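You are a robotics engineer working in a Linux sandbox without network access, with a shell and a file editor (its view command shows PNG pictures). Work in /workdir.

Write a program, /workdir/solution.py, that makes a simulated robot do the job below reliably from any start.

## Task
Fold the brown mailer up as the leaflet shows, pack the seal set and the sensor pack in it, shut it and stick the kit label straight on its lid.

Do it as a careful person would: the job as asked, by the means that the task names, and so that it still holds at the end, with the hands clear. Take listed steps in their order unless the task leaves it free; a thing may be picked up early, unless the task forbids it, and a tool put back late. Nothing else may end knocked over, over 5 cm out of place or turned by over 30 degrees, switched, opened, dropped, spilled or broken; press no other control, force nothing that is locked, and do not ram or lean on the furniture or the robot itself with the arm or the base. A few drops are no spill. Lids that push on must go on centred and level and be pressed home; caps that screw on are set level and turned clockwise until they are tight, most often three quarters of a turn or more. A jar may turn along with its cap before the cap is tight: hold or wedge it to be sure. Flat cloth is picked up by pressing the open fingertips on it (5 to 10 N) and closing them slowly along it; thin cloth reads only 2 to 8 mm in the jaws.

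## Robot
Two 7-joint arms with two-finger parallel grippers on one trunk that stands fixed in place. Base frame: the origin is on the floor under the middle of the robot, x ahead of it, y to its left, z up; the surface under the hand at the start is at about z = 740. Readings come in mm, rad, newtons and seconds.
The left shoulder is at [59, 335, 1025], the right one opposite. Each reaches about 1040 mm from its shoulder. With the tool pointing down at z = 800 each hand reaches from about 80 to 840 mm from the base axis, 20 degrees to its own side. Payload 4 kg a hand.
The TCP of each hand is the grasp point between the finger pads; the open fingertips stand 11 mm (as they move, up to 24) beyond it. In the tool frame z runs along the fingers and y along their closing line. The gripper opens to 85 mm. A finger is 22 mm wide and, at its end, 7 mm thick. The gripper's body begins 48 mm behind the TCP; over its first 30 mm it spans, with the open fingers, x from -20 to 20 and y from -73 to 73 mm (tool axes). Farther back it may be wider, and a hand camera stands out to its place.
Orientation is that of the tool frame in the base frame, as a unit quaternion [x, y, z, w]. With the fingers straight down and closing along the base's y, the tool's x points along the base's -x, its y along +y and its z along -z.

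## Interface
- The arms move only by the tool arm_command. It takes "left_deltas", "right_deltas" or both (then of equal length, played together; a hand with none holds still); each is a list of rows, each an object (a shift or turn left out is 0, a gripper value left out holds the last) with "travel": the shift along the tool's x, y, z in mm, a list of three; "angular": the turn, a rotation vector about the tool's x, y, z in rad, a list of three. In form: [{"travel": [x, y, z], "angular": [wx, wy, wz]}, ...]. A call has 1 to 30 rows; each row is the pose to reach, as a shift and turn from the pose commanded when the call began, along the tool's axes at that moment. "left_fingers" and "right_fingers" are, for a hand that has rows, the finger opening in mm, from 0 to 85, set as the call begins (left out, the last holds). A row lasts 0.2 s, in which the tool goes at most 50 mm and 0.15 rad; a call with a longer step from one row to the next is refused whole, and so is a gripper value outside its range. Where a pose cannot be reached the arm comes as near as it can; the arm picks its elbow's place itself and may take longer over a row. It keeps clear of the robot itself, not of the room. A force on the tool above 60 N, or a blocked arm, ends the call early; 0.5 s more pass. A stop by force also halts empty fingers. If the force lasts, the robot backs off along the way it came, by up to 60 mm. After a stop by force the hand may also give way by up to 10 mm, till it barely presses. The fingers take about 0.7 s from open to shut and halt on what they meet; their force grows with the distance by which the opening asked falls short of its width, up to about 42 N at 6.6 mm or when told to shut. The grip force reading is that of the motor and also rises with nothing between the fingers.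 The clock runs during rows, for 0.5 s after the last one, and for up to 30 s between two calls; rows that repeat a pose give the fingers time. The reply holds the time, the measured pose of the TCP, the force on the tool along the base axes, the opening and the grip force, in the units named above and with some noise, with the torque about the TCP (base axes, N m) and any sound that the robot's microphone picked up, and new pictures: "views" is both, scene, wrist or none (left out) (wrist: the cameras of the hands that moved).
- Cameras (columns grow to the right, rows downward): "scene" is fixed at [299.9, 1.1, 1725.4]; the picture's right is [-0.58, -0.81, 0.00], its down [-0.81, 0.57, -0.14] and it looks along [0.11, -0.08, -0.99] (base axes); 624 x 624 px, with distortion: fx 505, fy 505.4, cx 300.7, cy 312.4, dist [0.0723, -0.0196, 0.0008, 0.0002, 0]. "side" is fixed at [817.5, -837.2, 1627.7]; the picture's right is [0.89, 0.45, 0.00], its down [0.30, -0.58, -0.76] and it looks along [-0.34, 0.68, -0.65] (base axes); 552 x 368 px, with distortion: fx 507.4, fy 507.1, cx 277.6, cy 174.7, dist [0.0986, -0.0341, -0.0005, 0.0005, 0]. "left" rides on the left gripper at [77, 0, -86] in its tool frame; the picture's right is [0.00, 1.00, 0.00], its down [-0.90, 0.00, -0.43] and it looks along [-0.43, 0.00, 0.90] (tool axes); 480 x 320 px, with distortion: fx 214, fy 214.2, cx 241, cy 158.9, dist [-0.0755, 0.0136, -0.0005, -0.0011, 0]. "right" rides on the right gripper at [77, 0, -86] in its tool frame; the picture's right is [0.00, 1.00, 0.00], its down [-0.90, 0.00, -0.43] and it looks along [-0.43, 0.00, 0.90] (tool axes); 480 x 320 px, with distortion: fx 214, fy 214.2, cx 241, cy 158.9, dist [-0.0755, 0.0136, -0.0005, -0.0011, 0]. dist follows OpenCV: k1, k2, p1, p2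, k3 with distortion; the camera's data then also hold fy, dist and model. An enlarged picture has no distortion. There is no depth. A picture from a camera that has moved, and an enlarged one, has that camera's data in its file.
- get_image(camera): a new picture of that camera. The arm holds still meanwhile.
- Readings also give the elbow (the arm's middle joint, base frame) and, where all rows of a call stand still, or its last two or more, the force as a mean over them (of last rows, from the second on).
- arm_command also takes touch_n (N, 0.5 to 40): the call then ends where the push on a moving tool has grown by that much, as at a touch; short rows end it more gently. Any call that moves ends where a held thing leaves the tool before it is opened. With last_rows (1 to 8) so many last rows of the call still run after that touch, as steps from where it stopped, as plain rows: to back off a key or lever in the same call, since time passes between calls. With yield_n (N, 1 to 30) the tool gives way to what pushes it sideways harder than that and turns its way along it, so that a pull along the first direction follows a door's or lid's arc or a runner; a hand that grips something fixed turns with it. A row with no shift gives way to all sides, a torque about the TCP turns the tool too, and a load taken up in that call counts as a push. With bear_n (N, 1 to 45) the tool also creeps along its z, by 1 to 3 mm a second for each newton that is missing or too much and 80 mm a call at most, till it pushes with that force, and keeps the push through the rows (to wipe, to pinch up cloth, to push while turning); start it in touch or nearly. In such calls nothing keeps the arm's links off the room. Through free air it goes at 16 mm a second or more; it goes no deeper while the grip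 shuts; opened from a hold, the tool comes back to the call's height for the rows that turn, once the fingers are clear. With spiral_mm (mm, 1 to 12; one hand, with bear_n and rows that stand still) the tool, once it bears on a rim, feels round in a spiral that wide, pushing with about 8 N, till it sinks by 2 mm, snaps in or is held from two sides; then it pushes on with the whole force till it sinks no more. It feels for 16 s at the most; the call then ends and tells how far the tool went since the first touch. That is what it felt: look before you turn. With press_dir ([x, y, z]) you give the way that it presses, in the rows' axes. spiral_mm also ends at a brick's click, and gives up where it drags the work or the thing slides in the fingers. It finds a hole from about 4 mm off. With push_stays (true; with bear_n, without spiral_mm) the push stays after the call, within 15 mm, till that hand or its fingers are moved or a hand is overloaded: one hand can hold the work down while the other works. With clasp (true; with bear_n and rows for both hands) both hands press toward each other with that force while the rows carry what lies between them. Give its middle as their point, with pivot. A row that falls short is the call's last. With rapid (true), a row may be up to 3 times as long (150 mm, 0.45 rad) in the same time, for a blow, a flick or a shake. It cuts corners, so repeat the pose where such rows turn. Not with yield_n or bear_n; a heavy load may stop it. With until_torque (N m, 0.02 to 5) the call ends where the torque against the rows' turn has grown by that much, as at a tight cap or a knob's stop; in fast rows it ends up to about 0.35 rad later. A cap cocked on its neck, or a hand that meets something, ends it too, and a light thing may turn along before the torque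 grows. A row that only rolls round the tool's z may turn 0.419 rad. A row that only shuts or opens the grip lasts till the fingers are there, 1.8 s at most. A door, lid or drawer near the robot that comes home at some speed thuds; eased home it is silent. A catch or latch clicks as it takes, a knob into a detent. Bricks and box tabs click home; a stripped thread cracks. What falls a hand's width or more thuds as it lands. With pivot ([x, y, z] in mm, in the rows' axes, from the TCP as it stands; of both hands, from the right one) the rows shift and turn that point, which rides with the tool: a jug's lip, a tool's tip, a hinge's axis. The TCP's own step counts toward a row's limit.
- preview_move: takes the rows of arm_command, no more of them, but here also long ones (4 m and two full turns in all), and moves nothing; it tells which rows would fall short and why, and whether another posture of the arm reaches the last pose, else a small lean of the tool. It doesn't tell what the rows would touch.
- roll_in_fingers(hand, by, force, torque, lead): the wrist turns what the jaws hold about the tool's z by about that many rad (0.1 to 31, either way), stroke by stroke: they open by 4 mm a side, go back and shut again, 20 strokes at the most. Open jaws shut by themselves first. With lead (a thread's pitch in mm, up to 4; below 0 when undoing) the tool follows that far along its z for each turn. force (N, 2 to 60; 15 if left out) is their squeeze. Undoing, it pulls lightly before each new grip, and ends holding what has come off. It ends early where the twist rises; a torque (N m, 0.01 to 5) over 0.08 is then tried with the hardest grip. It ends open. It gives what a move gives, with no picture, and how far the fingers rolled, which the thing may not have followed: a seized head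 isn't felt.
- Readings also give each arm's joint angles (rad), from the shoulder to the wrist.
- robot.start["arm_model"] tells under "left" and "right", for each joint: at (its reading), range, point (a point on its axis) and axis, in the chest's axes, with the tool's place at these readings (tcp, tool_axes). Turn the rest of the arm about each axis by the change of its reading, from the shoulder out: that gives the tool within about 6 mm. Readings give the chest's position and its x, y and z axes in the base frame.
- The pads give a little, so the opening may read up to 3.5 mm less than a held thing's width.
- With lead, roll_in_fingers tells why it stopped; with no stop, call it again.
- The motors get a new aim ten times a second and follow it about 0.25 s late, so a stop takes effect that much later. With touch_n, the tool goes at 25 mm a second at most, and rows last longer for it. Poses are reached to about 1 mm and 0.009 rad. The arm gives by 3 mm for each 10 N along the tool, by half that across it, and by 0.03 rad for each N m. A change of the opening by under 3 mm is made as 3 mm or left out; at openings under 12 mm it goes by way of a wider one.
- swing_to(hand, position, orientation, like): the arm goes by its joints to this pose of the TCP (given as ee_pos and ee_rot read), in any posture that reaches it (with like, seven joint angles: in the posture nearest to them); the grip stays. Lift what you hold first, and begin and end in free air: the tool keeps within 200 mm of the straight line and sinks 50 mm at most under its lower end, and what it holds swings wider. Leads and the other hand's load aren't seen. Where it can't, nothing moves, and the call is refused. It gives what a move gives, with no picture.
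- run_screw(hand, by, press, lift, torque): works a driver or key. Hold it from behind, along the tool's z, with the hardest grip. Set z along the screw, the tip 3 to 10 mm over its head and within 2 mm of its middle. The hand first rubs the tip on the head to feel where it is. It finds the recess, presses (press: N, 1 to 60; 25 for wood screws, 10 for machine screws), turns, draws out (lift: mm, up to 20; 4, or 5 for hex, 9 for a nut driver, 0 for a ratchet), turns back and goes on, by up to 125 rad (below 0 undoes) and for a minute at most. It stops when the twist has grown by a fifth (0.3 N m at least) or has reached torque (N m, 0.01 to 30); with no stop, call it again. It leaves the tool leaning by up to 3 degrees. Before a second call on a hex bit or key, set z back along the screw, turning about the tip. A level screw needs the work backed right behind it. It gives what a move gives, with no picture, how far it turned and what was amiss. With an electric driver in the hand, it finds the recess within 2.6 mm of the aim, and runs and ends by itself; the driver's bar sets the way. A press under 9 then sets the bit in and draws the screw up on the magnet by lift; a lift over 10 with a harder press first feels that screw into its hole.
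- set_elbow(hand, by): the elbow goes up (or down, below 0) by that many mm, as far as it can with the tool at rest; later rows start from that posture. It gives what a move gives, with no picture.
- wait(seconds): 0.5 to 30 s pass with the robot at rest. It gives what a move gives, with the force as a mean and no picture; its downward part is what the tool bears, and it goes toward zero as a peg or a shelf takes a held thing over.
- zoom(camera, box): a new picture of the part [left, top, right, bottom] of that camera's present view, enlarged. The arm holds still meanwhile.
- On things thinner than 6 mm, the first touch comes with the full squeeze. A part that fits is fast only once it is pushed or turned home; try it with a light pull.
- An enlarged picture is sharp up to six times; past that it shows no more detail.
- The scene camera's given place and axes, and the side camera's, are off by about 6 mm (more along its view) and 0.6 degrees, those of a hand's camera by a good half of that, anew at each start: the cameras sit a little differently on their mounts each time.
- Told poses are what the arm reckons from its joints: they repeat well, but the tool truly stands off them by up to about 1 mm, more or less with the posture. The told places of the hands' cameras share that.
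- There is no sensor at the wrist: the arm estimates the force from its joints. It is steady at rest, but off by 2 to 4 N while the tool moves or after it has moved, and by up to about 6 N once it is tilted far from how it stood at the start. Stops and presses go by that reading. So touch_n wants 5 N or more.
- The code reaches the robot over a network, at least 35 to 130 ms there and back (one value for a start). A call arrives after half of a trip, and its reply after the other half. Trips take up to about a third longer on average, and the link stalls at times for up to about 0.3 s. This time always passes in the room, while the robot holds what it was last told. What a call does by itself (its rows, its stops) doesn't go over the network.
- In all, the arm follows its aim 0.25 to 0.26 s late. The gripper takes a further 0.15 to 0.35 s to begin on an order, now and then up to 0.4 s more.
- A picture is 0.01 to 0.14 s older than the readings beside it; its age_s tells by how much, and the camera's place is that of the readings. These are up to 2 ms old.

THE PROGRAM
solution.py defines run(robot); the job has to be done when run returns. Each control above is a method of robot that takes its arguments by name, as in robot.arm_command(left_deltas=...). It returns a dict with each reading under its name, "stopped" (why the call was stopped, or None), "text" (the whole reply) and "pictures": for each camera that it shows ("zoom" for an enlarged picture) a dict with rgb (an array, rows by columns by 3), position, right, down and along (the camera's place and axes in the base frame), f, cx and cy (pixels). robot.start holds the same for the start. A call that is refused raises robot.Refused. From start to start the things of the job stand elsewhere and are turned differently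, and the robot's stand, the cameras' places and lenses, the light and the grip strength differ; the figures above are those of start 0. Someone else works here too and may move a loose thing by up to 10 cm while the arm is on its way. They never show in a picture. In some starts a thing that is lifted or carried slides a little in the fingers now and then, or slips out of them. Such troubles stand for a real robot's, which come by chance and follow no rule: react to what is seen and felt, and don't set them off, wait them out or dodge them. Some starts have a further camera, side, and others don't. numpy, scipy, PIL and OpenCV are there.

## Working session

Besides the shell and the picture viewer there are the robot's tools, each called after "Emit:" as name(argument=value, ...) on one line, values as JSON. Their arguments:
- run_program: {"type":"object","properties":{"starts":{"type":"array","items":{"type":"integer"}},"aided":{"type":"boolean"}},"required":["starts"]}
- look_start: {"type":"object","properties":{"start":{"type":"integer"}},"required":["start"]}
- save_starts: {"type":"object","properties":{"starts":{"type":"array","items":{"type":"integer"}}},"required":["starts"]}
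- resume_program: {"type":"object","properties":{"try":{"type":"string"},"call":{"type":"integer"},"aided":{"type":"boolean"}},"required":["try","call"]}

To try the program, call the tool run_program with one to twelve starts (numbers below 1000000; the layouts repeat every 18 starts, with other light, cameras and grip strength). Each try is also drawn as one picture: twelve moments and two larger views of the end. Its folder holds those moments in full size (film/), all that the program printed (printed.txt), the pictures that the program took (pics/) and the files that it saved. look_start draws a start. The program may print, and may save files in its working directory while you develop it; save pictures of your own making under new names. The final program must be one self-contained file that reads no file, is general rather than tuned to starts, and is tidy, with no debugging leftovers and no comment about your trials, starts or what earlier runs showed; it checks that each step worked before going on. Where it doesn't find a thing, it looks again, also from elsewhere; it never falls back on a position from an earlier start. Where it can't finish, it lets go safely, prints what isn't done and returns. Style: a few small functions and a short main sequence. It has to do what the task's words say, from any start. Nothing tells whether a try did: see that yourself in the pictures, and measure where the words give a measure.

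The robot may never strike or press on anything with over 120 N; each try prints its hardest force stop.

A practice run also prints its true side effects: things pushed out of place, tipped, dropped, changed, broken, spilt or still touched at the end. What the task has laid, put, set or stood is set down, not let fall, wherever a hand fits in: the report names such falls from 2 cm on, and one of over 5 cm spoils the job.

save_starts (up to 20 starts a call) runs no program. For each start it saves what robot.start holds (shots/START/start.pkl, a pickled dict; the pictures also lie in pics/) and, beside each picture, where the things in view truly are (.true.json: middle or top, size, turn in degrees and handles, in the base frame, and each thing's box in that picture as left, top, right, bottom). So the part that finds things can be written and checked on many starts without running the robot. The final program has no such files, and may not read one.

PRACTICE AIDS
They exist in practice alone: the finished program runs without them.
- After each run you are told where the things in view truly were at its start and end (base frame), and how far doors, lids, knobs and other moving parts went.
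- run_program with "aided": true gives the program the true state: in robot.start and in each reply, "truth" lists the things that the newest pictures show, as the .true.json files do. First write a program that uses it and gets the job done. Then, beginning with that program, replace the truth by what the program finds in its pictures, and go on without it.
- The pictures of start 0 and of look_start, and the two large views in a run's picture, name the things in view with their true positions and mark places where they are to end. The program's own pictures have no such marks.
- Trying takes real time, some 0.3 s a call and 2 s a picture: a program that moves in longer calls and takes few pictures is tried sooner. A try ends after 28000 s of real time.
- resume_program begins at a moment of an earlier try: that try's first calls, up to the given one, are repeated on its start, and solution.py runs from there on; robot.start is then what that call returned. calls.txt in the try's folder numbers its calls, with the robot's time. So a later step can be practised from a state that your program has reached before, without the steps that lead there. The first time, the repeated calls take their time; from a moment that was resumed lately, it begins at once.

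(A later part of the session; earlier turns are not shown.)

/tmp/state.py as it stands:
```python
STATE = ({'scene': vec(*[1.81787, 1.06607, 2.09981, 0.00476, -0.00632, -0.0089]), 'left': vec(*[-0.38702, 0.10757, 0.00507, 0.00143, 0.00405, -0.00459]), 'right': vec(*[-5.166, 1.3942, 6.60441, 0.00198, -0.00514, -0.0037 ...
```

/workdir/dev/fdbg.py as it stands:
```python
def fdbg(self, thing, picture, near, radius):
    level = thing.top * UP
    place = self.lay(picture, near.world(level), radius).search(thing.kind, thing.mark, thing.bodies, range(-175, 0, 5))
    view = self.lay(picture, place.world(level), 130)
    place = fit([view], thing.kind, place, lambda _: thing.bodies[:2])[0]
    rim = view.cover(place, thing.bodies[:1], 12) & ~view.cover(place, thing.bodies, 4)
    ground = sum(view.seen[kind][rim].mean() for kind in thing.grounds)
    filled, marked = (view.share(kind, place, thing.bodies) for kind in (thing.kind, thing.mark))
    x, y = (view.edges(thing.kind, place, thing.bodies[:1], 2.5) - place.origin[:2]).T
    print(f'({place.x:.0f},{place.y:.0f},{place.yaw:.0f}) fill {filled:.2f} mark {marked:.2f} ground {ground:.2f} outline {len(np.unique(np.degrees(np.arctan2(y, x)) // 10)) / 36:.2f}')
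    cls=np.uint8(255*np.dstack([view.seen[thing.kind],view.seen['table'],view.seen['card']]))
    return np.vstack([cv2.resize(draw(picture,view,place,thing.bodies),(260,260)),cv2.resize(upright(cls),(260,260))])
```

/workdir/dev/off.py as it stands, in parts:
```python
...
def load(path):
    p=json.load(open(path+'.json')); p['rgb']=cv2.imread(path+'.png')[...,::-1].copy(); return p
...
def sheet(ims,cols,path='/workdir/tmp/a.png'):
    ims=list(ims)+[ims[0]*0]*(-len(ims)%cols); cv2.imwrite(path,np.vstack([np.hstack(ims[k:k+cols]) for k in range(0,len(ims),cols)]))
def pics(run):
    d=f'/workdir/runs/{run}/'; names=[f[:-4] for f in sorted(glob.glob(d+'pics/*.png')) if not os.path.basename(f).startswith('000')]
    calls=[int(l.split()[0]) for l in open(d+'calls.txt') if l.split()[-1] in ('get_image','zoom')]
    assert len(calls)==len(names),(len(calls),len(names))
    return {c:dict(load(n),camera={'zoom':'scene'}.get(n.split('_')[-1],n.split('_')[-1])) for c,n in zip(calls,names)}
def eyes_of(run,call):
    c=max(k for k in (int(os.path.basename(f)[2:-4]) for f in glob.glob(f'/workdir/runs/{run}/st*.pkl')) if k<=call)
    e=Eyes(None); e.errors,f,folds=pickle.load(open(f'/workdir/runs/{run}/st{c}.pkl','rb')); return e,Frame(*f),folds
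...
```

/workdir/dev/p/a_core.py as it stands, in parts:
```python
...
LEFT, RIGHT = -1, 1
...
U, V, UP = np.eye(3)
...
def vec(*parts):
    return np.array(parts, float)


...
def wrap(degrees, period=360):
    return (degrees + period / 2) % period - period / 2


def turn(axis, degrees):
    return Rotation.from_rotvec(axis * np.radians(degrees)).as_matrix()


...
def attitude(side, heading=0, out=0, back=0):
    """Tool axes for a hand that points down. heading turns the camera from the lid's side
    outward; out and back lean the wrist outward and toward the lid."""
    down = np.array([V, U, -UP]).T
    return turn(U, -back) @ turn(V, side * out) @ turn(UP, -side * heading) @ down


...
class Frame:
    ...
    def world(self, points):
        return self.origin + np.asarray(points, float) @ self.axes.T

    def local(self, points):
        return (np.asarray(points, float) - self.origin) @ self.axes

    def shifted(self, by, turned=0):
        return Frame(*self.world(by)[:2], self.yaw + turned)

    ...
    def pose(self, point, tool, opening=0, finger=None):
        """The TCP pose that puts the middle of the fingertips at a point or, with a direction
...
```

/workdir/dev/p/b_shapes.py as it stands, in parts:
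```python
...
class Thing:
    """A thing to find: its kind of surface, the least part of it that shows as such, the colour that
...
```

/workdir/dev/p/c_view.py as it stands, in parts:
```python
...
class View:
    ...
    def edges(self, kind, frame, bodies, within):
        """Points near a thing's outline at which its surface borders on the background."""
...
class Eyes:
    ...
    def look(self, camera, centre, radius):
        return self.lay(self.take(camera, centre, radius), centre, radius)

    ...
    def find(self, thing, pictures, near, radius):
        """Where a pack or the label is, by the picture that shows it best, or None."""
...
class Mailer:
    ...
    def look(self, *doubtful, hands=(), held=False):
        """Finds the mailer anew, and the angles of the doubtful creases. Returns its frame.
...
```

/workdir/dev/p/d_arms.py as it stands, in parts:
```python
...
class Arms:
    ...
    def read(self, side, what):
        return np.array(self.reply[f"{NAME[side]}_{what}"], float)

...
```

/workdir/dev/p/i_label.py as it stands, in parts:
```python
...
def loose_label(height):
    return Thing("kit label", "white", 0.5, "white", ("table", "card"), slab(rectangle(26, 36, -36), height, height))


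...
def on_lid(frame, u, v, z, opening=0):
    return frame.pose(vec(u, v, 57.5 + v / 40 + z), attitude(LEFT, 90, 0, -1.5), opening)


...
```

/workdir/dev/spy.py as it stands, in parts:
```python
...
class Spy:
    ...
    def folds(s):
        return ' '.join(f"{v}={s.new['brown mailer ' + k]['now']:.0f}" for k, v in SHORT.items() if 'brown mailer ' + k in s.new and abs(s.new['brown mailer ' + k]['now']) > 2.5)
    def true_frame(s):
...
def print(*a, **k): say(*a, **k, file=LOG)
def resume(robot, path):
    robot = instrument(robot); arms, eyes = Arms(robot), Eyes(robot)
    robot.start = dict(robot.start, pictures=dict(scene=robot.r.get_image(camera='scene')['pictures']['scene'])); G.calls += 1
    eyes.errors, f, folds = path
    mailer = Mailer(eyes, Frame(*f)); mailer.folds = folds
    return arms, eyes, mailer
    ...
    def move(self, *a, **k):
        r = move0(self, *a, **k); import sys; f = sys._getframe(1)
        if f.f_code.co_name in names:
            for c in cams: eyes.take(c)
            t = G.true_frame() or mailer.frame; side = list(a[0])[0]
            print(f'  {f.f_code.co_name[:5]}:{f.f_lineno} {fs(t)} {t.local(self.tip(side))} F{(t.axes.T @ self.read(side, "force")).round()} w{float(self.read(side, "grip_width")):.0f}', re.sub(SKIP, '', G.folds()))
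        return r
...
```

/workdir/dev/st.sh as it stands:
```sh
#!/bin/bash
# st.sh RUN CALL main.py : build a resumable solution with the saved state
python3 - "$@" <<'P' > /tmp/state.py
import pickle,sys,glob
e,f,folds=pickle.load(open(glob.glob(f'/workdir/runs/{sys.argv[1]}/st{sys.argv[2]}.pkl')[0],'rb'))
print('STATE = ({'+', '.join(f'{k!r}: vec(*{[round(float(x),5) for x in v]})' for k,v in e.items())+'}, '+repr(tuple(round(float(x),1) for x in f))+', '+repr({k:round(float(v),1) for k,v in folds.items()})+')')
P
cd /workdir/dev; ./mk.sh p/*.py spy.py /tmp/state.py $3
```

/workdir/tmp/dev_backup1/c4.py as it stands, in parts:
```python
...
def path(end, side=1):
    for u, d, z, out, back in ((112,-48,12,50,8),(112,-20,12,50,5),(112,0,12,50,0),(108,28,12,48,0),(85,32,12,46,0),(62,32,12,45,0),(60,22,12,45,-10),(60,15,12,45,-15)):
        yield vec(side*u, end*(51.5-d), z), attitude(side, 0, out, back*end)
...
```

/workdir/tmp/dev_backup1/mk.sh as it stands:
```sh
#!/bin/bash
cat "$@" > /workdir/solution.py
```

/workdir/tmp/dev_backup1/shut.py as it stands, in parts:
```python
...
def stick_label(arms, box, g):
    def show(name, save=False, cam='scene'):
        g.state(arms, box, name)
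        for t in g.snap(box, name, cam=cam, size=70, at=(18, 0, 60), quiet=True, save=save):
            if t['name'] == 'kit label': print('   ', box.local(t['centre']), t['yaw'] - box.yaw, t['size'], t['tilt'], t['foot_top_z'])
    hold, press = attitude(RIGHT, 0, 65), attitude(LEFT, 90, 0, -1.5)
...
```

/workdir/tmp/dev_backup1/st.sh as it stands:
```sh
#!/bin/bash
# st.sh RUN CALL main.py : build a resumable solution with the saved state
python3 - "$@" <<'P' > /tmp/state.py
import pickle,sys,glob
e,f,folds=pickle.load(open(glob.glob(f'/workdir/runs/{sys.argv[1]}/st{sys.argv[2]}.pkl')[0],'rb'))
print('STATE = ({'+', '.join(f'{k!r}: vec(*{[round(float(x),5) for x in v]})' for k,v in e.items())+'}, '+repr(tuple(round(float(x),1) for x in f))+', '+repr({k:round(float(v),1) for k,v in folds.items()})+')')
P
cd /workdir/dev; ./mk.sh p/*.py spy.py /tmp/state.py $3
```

View /workdir/tmp/a.png

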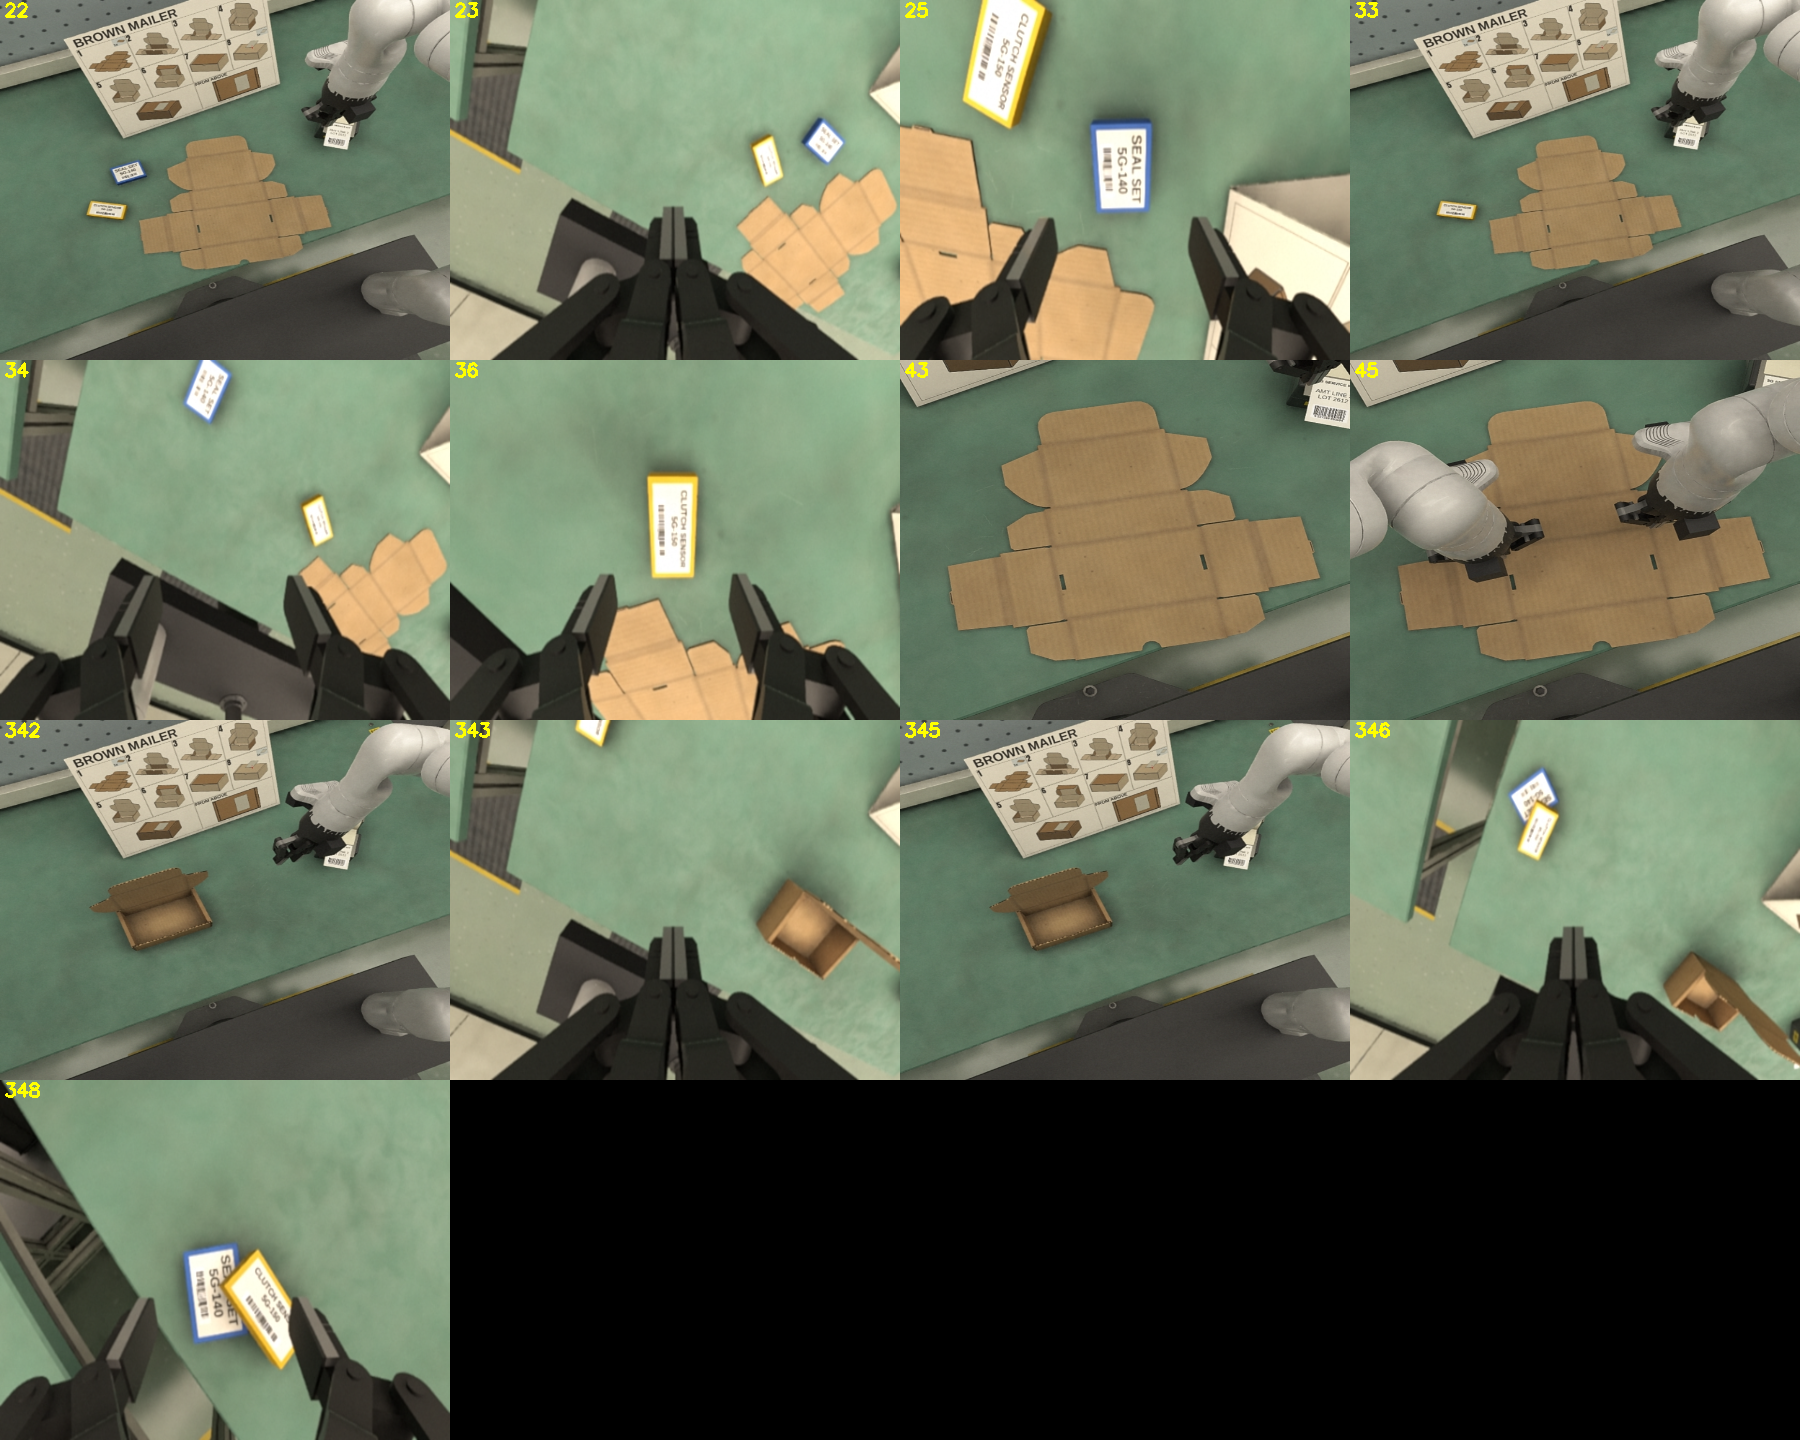

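```bash
cd /workdir/dev; cat > /tmp/l.py <<'P'
exec(open('/workdir/dev/off.py').read()); exec(open('/workdir/dev/fdbg.py').read())
ims=[];raw=[]
for r,c in (('070_start27',425),('070_start35',426),('070_start19',410)):
    P=pics(r); e,f,_=eyes_of(r,c)
    for k in (c-1,c): print(r,k,end=' '); ims.append(np.vstack([cv2.resize(P[k]['rgb'][...,::-1].copy(),(260,260)),fdbg(e,loose_label(140),P[k],f.shifted(17*U),110)]))
sheet([cv2.resize(i,None,fx=1.2,fy=1.2) for i in ims],6)
P
python3 /tmp/l.py
```

```text
070_start27 424 (420,68,-77) fill 0.60 mark 0.60 ground 0.91 outline 0.61
070_start27 425 (421,75,-95) fill 0.74 mark 0.74 ground 0.79 outline 0.67
070_start35 425 (413,139,-87) fill 0.72 mark 0.72 ground 0.91 outline 0.72
070_start35 426 (418,146,-89) fill 0.83 mark 0.83 ground 0.89 outline 0.78
070_start19 409 (410,73,-87) fill 0.79 mark 0.79 ground 0.91 outline 0.97
070_start19 410 (412,77,-91) fill 0.86 mark 0.86 ground 0.87 outline 0.72
```

View /workdir/tmp/a.png

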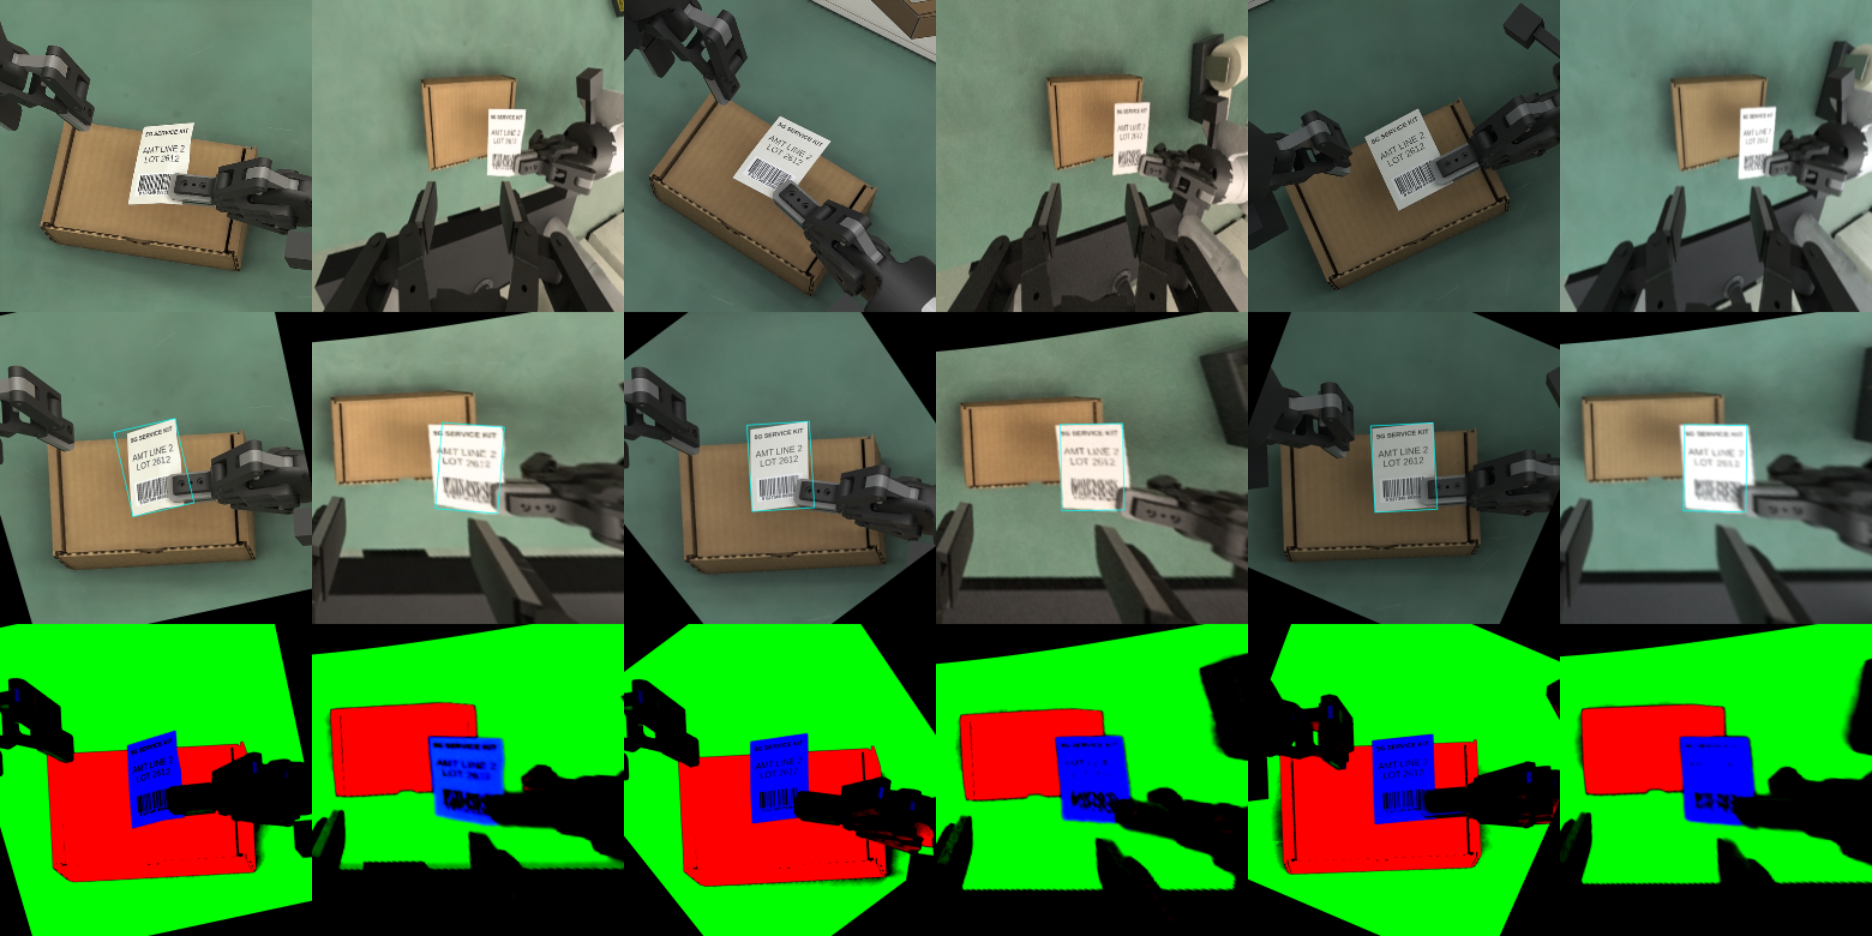

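```bash
cd /workdir/dev; ls ../runs/070_start27/st42*; cat > t2.py <<'P'
def far_edge(eyes, goal, cam):
    view = eyes.look(cam, goal.world(58 * UP), 90)
    points = view.edges("white", goal, loose_label(58).bodies, 14)
    u, v, _ = goal.local(np.c_[points, points[:, :1]]).T
    far = (u < -10) & (abs(v) < 28)
    if far.sum() < 5: return None
    slope, offset = np.polyfit(v[far], u[far], 1)
    return f'{cam} n{far.sum()} turn {-np.degrees(np.arctan(slope)):.1f} off {offset + 26:.1f} rms {np.std(u[far] - slope * v[far]):.2f}'
def tell(eyes, goal, name):
    r = [far_edge(eyes, goal, c) for c in ('scene', 'left')]
    t = G.T['kit label']; b = G.T['brown mailer']
    print(name, *r, '| true', goal.local(t['centre']), wrap(t['yaw'] - goal.yaw), t.get('tilt'), t['foot_top_z'], 'box', b['centre'], b['yaw'])
def run(robot):
    arms, eyes, mailer = resume(robot, STATE)
    goal = mailer.look(hands=[LEFT]).shifted(17 * U); skew = 0
    tool = turn(V, -25) @ turn(UP, skew) @ attitude(RIGHT, 0, 90)
    pinched = vec(14, -23, 0)
    at = lambda u, z, by=0: goal.shifted(0 * U, by).pose(pinched + vec(u, 0, 57 + z), tool)
    on = lambda u, z: on_lid(goal, u, 0, z, 44)
    arms.move({RIGHT: at(-1, 60), LEFT: on(-107, 80)}, fingers={LEFT: 44}, carrying=True)
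    for z in (45, 35, 27, 19, 13):
        arms.move({RIGHT: [at(-1 if z > 13 else 0, z)] * 2}, step=8); tell(eyes, goal, f'z{z}')
    arms.move({RIGHT: [at(0, 13, -5)] * 2}, step=4); tell(eyes, goal, 'turned -5')
    arms.move({RIGHT: [at(0, 13, 0)] * 2}, step=4); tell(eyes, goal, 'turned 0')
    arms.move({RIGHT: [at(0, 55, 0)] * 2}, step=4); tell(eyes, goal, 'lifted')
    arms.move({RIGHT: [at(-1, 45, -4), at(-1, 19, -4), at(0, 13, -4), at(0, 13, -4)]}, step=8); tell(eyes, goal, 'relaid -4')
    say(open('log.txt').read())
P
./st.sh 070_start27 422 t2.py
```

```text
../runs/070_start27/st422.pkl
../runs/070_start27/st427.pkl
```

Emit:
resume_program(try="070_start27", call=425, aided=true)

```text
start 27: the program ran to its end; ended at 866 s after 31 calls; force stops 1, the hardest at 60 N; side effects: sk label is still touched; picture: runs/071_start27/film.png
truly, at the start (base frame, mm): brown mailer middle [436.0, -105.0, 741.0], turned -83.0 degrees; seal set middle [527.0, 307.0, 748.0], turned -28.0 degrees; brown mailer inside top [440.0, -105.0, 743.0], turned -83.0 degrees; sensor pack middle [298.0, 138.0, 748.0], turned 33.0 degrees; kit label middle [617.0, -364.0, 815.0], turned -115.0 degrees; brown mailer right back ear middle [527.0, -202.0, 741.0], turned to 0.0 degrees (shut 90.0, open 0.0); brown mailer right outer wall middle [450.0, -221.0, 741.0], turned to -0.0 degrees (shut 90.0, open 0.0); brown mailer right wall top middle [454.0, -253.0, 741.0], turned to -0.0 degrees (shut 90.0, open 0.0); brown mailer right inner wall middle [458.0, -284.0, 741.0], turned to -0.0 degrees (shut 90.0, open 0.0); brown mailer right lid wing middle [605.0, -183.0, 741.0], turned to 0.0 degrees (shut 90.0, open 0.0); brown mailer back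 wall middle [516.0, -96.0, 741.0], turned to -0.0 degrees (shut 90.0, open 0.0); brown mailer right front ear middle [371.0, -221.0, 741.0], turned to -0.0 degrees (shut 90.0, open 0.0); brown mailer left inner wall middle [414.0, 73.0, 741.0], turned to -0.0 degrees (shut 90.0, open 0.0); brown mailer lid middle [593.0, -86.0, 741.0], turned to -0.0 degrees (shut 90.0, open 0.0); brown mailer left wall top middle [418.0, 42.0, 741.0], turned to -0.0 degrees (shut 90.0, open 0.0); brown mailer front wall middle [357.0, -115.0, 741.0], turned to 0.0 degrees (shut 90.0, open 0.0)
truly, at the end (base frame, mm): brown mailer middle [423.0, 91.0, 741.0], turned -87.0 degrees; seal set middle [425.0, 123.0, 751.0], turned 2.0 degrees; brown mailer inside top [427.0, 92.0, 743.0], turned -87.0 degrees; sensor pack middle [428.0, 54.0, 751.0], turned 4.0 degrees; kit label middle [422.0, 72.0, 807.0], turned -89.0 degrees; brown mailer right wall top middle [427.0, 6.0, 799.0], turned to 79.7 degrees (shut 90.0, open 0.0); brown mailer right lid wing middle [427.0, 19.0, 777.0], turned to 103.0 degrees (shut 90.0, open 0.0); brown mailer right front ear middle [397.0, 5.0, 769.0], turned to 89.4 degrees (shut 90.0, open 0.0); brown mailer right inner wall middle [427.0, 10.0, 772.0], turned to 99.4 degrees (shut 90.0, open 0.0); brown mailer lid middle [423.0, 91.0, 797.0], turned to 90.1 degrees (shut 90.0, open 0.0); brown mailer right outer wall middle [427.0, 3.0, 770.0], turned to 89.6 degrees (shut 90.0, open 0.0); brown mailer tuck flap middle [374.0, 89.0, 771.0], turned to 89.5 degrees (shut 90.0, open 0.0); brown mailer front wall middle [371.0, 89.0, 770.0], turned to 89.2 degrees (shut 90.0, open 0.0); brown mailer right back ear middle [455.0, 8.0, 768.0], turned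 to 89.5 degrees (shut 90.0, open 0.0); brown mailer left wall top middle [419.0, 177.0, 799.0], turned to 77.9 degrees (shut 90.0, open 0.0); brown mailer back wall middle [474.0, 94.0, 770.0], turned to 91.2 degrees (shut 90.0, open 0.0)
truly, parts that move: brown mailer right back ear turns from 90 (shut) to 0 (open) degrees: 0 at the start, -46.5 to 165.1 on the way, 89.5 at the end; brown mailer right outer wall turns from 90 (shut) to 0 (open) degrees: -0 at the start, -1.3 to 90.4 on the way, 89.6 at the end; brown mailer right wall top turns from 90 (shut) to 0 (open) degrees: -0 at the start, -0.7 to 81.6 on the way, 79.7 at the end; brown mailer right inner wall turns from 90 (shut) to 0 (open) degrees: -0 at the start, -0 to 111 on the way, 99.4 at the end; brown mailer right lid wing turns from 90 (shut) to 0 (open) degrees: 0 at the start, 0 to 172 on the way, 103 at the end; brown mailer back wall turns from 90 (shut) to 0 (open) degrees: -0 at the start, -1.3 to 156 on the way, 91.2 at the end; brown mailer right front ear turns from 90 (shut) to 0 (open) degrees: -0 at the start, -49.9 to 168.5 on the way, 89.4 at the end; brown mailer left inner wall turns from 90 (shut) to 0 (open) degrees: -0 at the start, -0 to 139.5 on the way, 101.2 at the end
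 #3 t843 run:1317 (423,89,-87) err[ 2.5 -0.5  0.1] | F=89 B=91 lid=90 tuck=90 rfe=89 rbe=90 lT=78 rO=90 rT=80 rI=99 rW=103
z45 scene n93 turn -0.8 off 7.9 rms 0.42 None | true [ 3.6 -1.6 91. ] 3.067716831286134 43 [812.0, 850.0] box [423.0, 91.0, 741.0] -87.0
z35 scene n99 turn -2.0 off 9.8 rms 0.83 left n10 turn 2.6 off 15.9 rms 0.12 | true [ 3.6 -1.6 81. ] 3.067716831286134 43 [803.0, 840.0] box [423.0, 91.0, 741.0] -87.0
z27 scene n101 turn 1.7 off 8.9 rms 0.87 left n92 turn 3.4 off 8.8 rms 0.21 | true [ 0.6 -1.4 75. ] 3.067716831286134 42 [799.0, 832.0] box [423.0, 91.0, 741.0] -87.0
z19 scene n98 turn 1.2 off 5.2 rms 0.33 left n92 turn 1.1 off 4.7 rms 0.43 | true [-0.4 -1.4 70. ] 3.067716831286134 38 [798.0, 822.0] box [423.0, 91.0, 741.0] -87.0
z13 scene n98 turn 2.3 off 4.1 rms 0.16 left n89 turn 1.9 off 3.2 rms 0.27 | true [-0.4 -1.4 67. ] 2.067716831286134 24 [798.0, 815.0] box [423.0, 91.0, 741.0] -87.0
turned -5 scene n102 turn -2.2 off 3.2 rms 0.15 left n84 turn -2.5 off 2.2 rms 0.22 | true [-0.3 -0.4 67. ] -2.932283168713866 16 [799.0, 816.0] box [423.0, 91.0, 741.0] -87.0
turned 0 scene n93 turn 2.3 off 3.2 rms 0.13 left n86 turn 2.1 off 2.3 rms 0.24 | true [-0.4 -1.4 67. ] 2.067716831286134 14 [799.0, 815.0] box [423.0, 91.0, 741.0] -87.0
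lifted scene n119 turn 11.0 off -1.2 rms 4.52 None | true [ -0.4  -1.4 106. ] 2.067716831286134 21 [836.0, 857.0] box [423.0, 91.0, 741.0] -87.0
relaid -4 scene n90 turn -1.9 off 3.1 rms 0.13 left n82 turn -1.6 off 2.1 rms 0.10 | true [-0.4 -1.4 67. ] -1.932283168713866 15 [799.0, 815.0] box [423.0, 91.0, 741.0] -87.0
```

```bash
cd /workdir/dev; cat > /tmp/l.py <<'P'
exec(open('/workdir/dev/off.py').read()); exec(open('/workdir/dev/fdbg.py').read())
e,f,_=eyes_of('070_start27',427); goal=f.shifted(17*U); print(f.yaw)
F=sorted(glob.glob('/workdir/runs/071_start27/pics/*.png'))
F=[x for x in F if '/000' not in x][-12:]
th=Thing("kit label","white",0.5,"white",("table","card"),np.array([(u,v,z) for u,z in ((-25,58),(25,74)) for v in (-36,36)],float))
ims=[]
for x in F:
    p=dict(load(x[:-4]),camera='left' if 'left' in x else 'scene'); print(os.path.basename(x),end=' '); 
    ims.append(fdbg(e,th,p,goal,110)); r=e.find(th,[p],goal,110); print('      ',r and (goal.local(r.origin),round(wrap(r.yaw-goal.yaw),1)))
sheet(ims,6)
P
python3 /tmp/l.py
```

```text
-86.9055950551648
492_zoom.png (422,70,-80) fill 0.65 mark 0.65 ground 0.91 outline 0.81
       (array([ 3.2, -2.2,  0. ]), np.float64(7.3))
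493_left.png (422,68,-86) fill 0.69 mark 0.69 ground 0.78 outline 0.78
       (array([ 5.7, -2.3,  0. ]), np.float64(1.0))
495_zoom.png (421,69,-84) fill 0.74 mark 0.74 ground 0.91 outline 0.94
       (array([ 4.6, -3.1,  0. ]), np.float64(2.4))
496_left.png (422,70,-84) fill 0.71 mark 0.71 ground 0.79 outline 0.92
       (array([ 3.6, -1.9,  0. ]), np.float64(2.6))
498_zoom.png (422,69,-90) fill 0.75 mark 0.75 ground 0.91 outline 0.94
       (array([ 3.7, -2. ,  0. ]), np.float64(-3.3))
499_left.png (422,70,-89) fill 0.73 mark 0.73 ground 0.78 outline 0.94
       (array([ 2.8, -1.5,  0. ]), np.float64(-2.1))
501_zoom.png (421,69,-86) fill 0.76 mark 0.76 ground 0.91 outline 0.94
       (array([ 4. , -3.2,  0. ]), np.float64(1.1))
502_left.png (422,71,-84) fill 0.71 mark 0.71 ground 0.78 outline 0.92
       (array([ 2.7, -2.2,  0. ]), np.float64(2.6))
504_zoom.png (434,76,-85) fill 0.75 mark 0.75 ground 0.90 outline 0.94
       (array([-2.5, 10.1,  0. ]), np.float64(1.4))
505_left.png (437,6,-82) fill 0.76 mark 0.76 ground 0.48 outline 0.58
       None
507_zoom.png (421,70,-90) fill 0.75 mark 0.75 ground 0.91 outline 0.94
       (array([ 3.6, -2.7,  0. ]), np.float64(-3.1))
508_left.png (422,71,-88) fill 0.71 mark 0.71 ground 0.77 outline 0.94
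       (array([ 2.5, -1.9,  0. ]), np.float64(-1.4))
```

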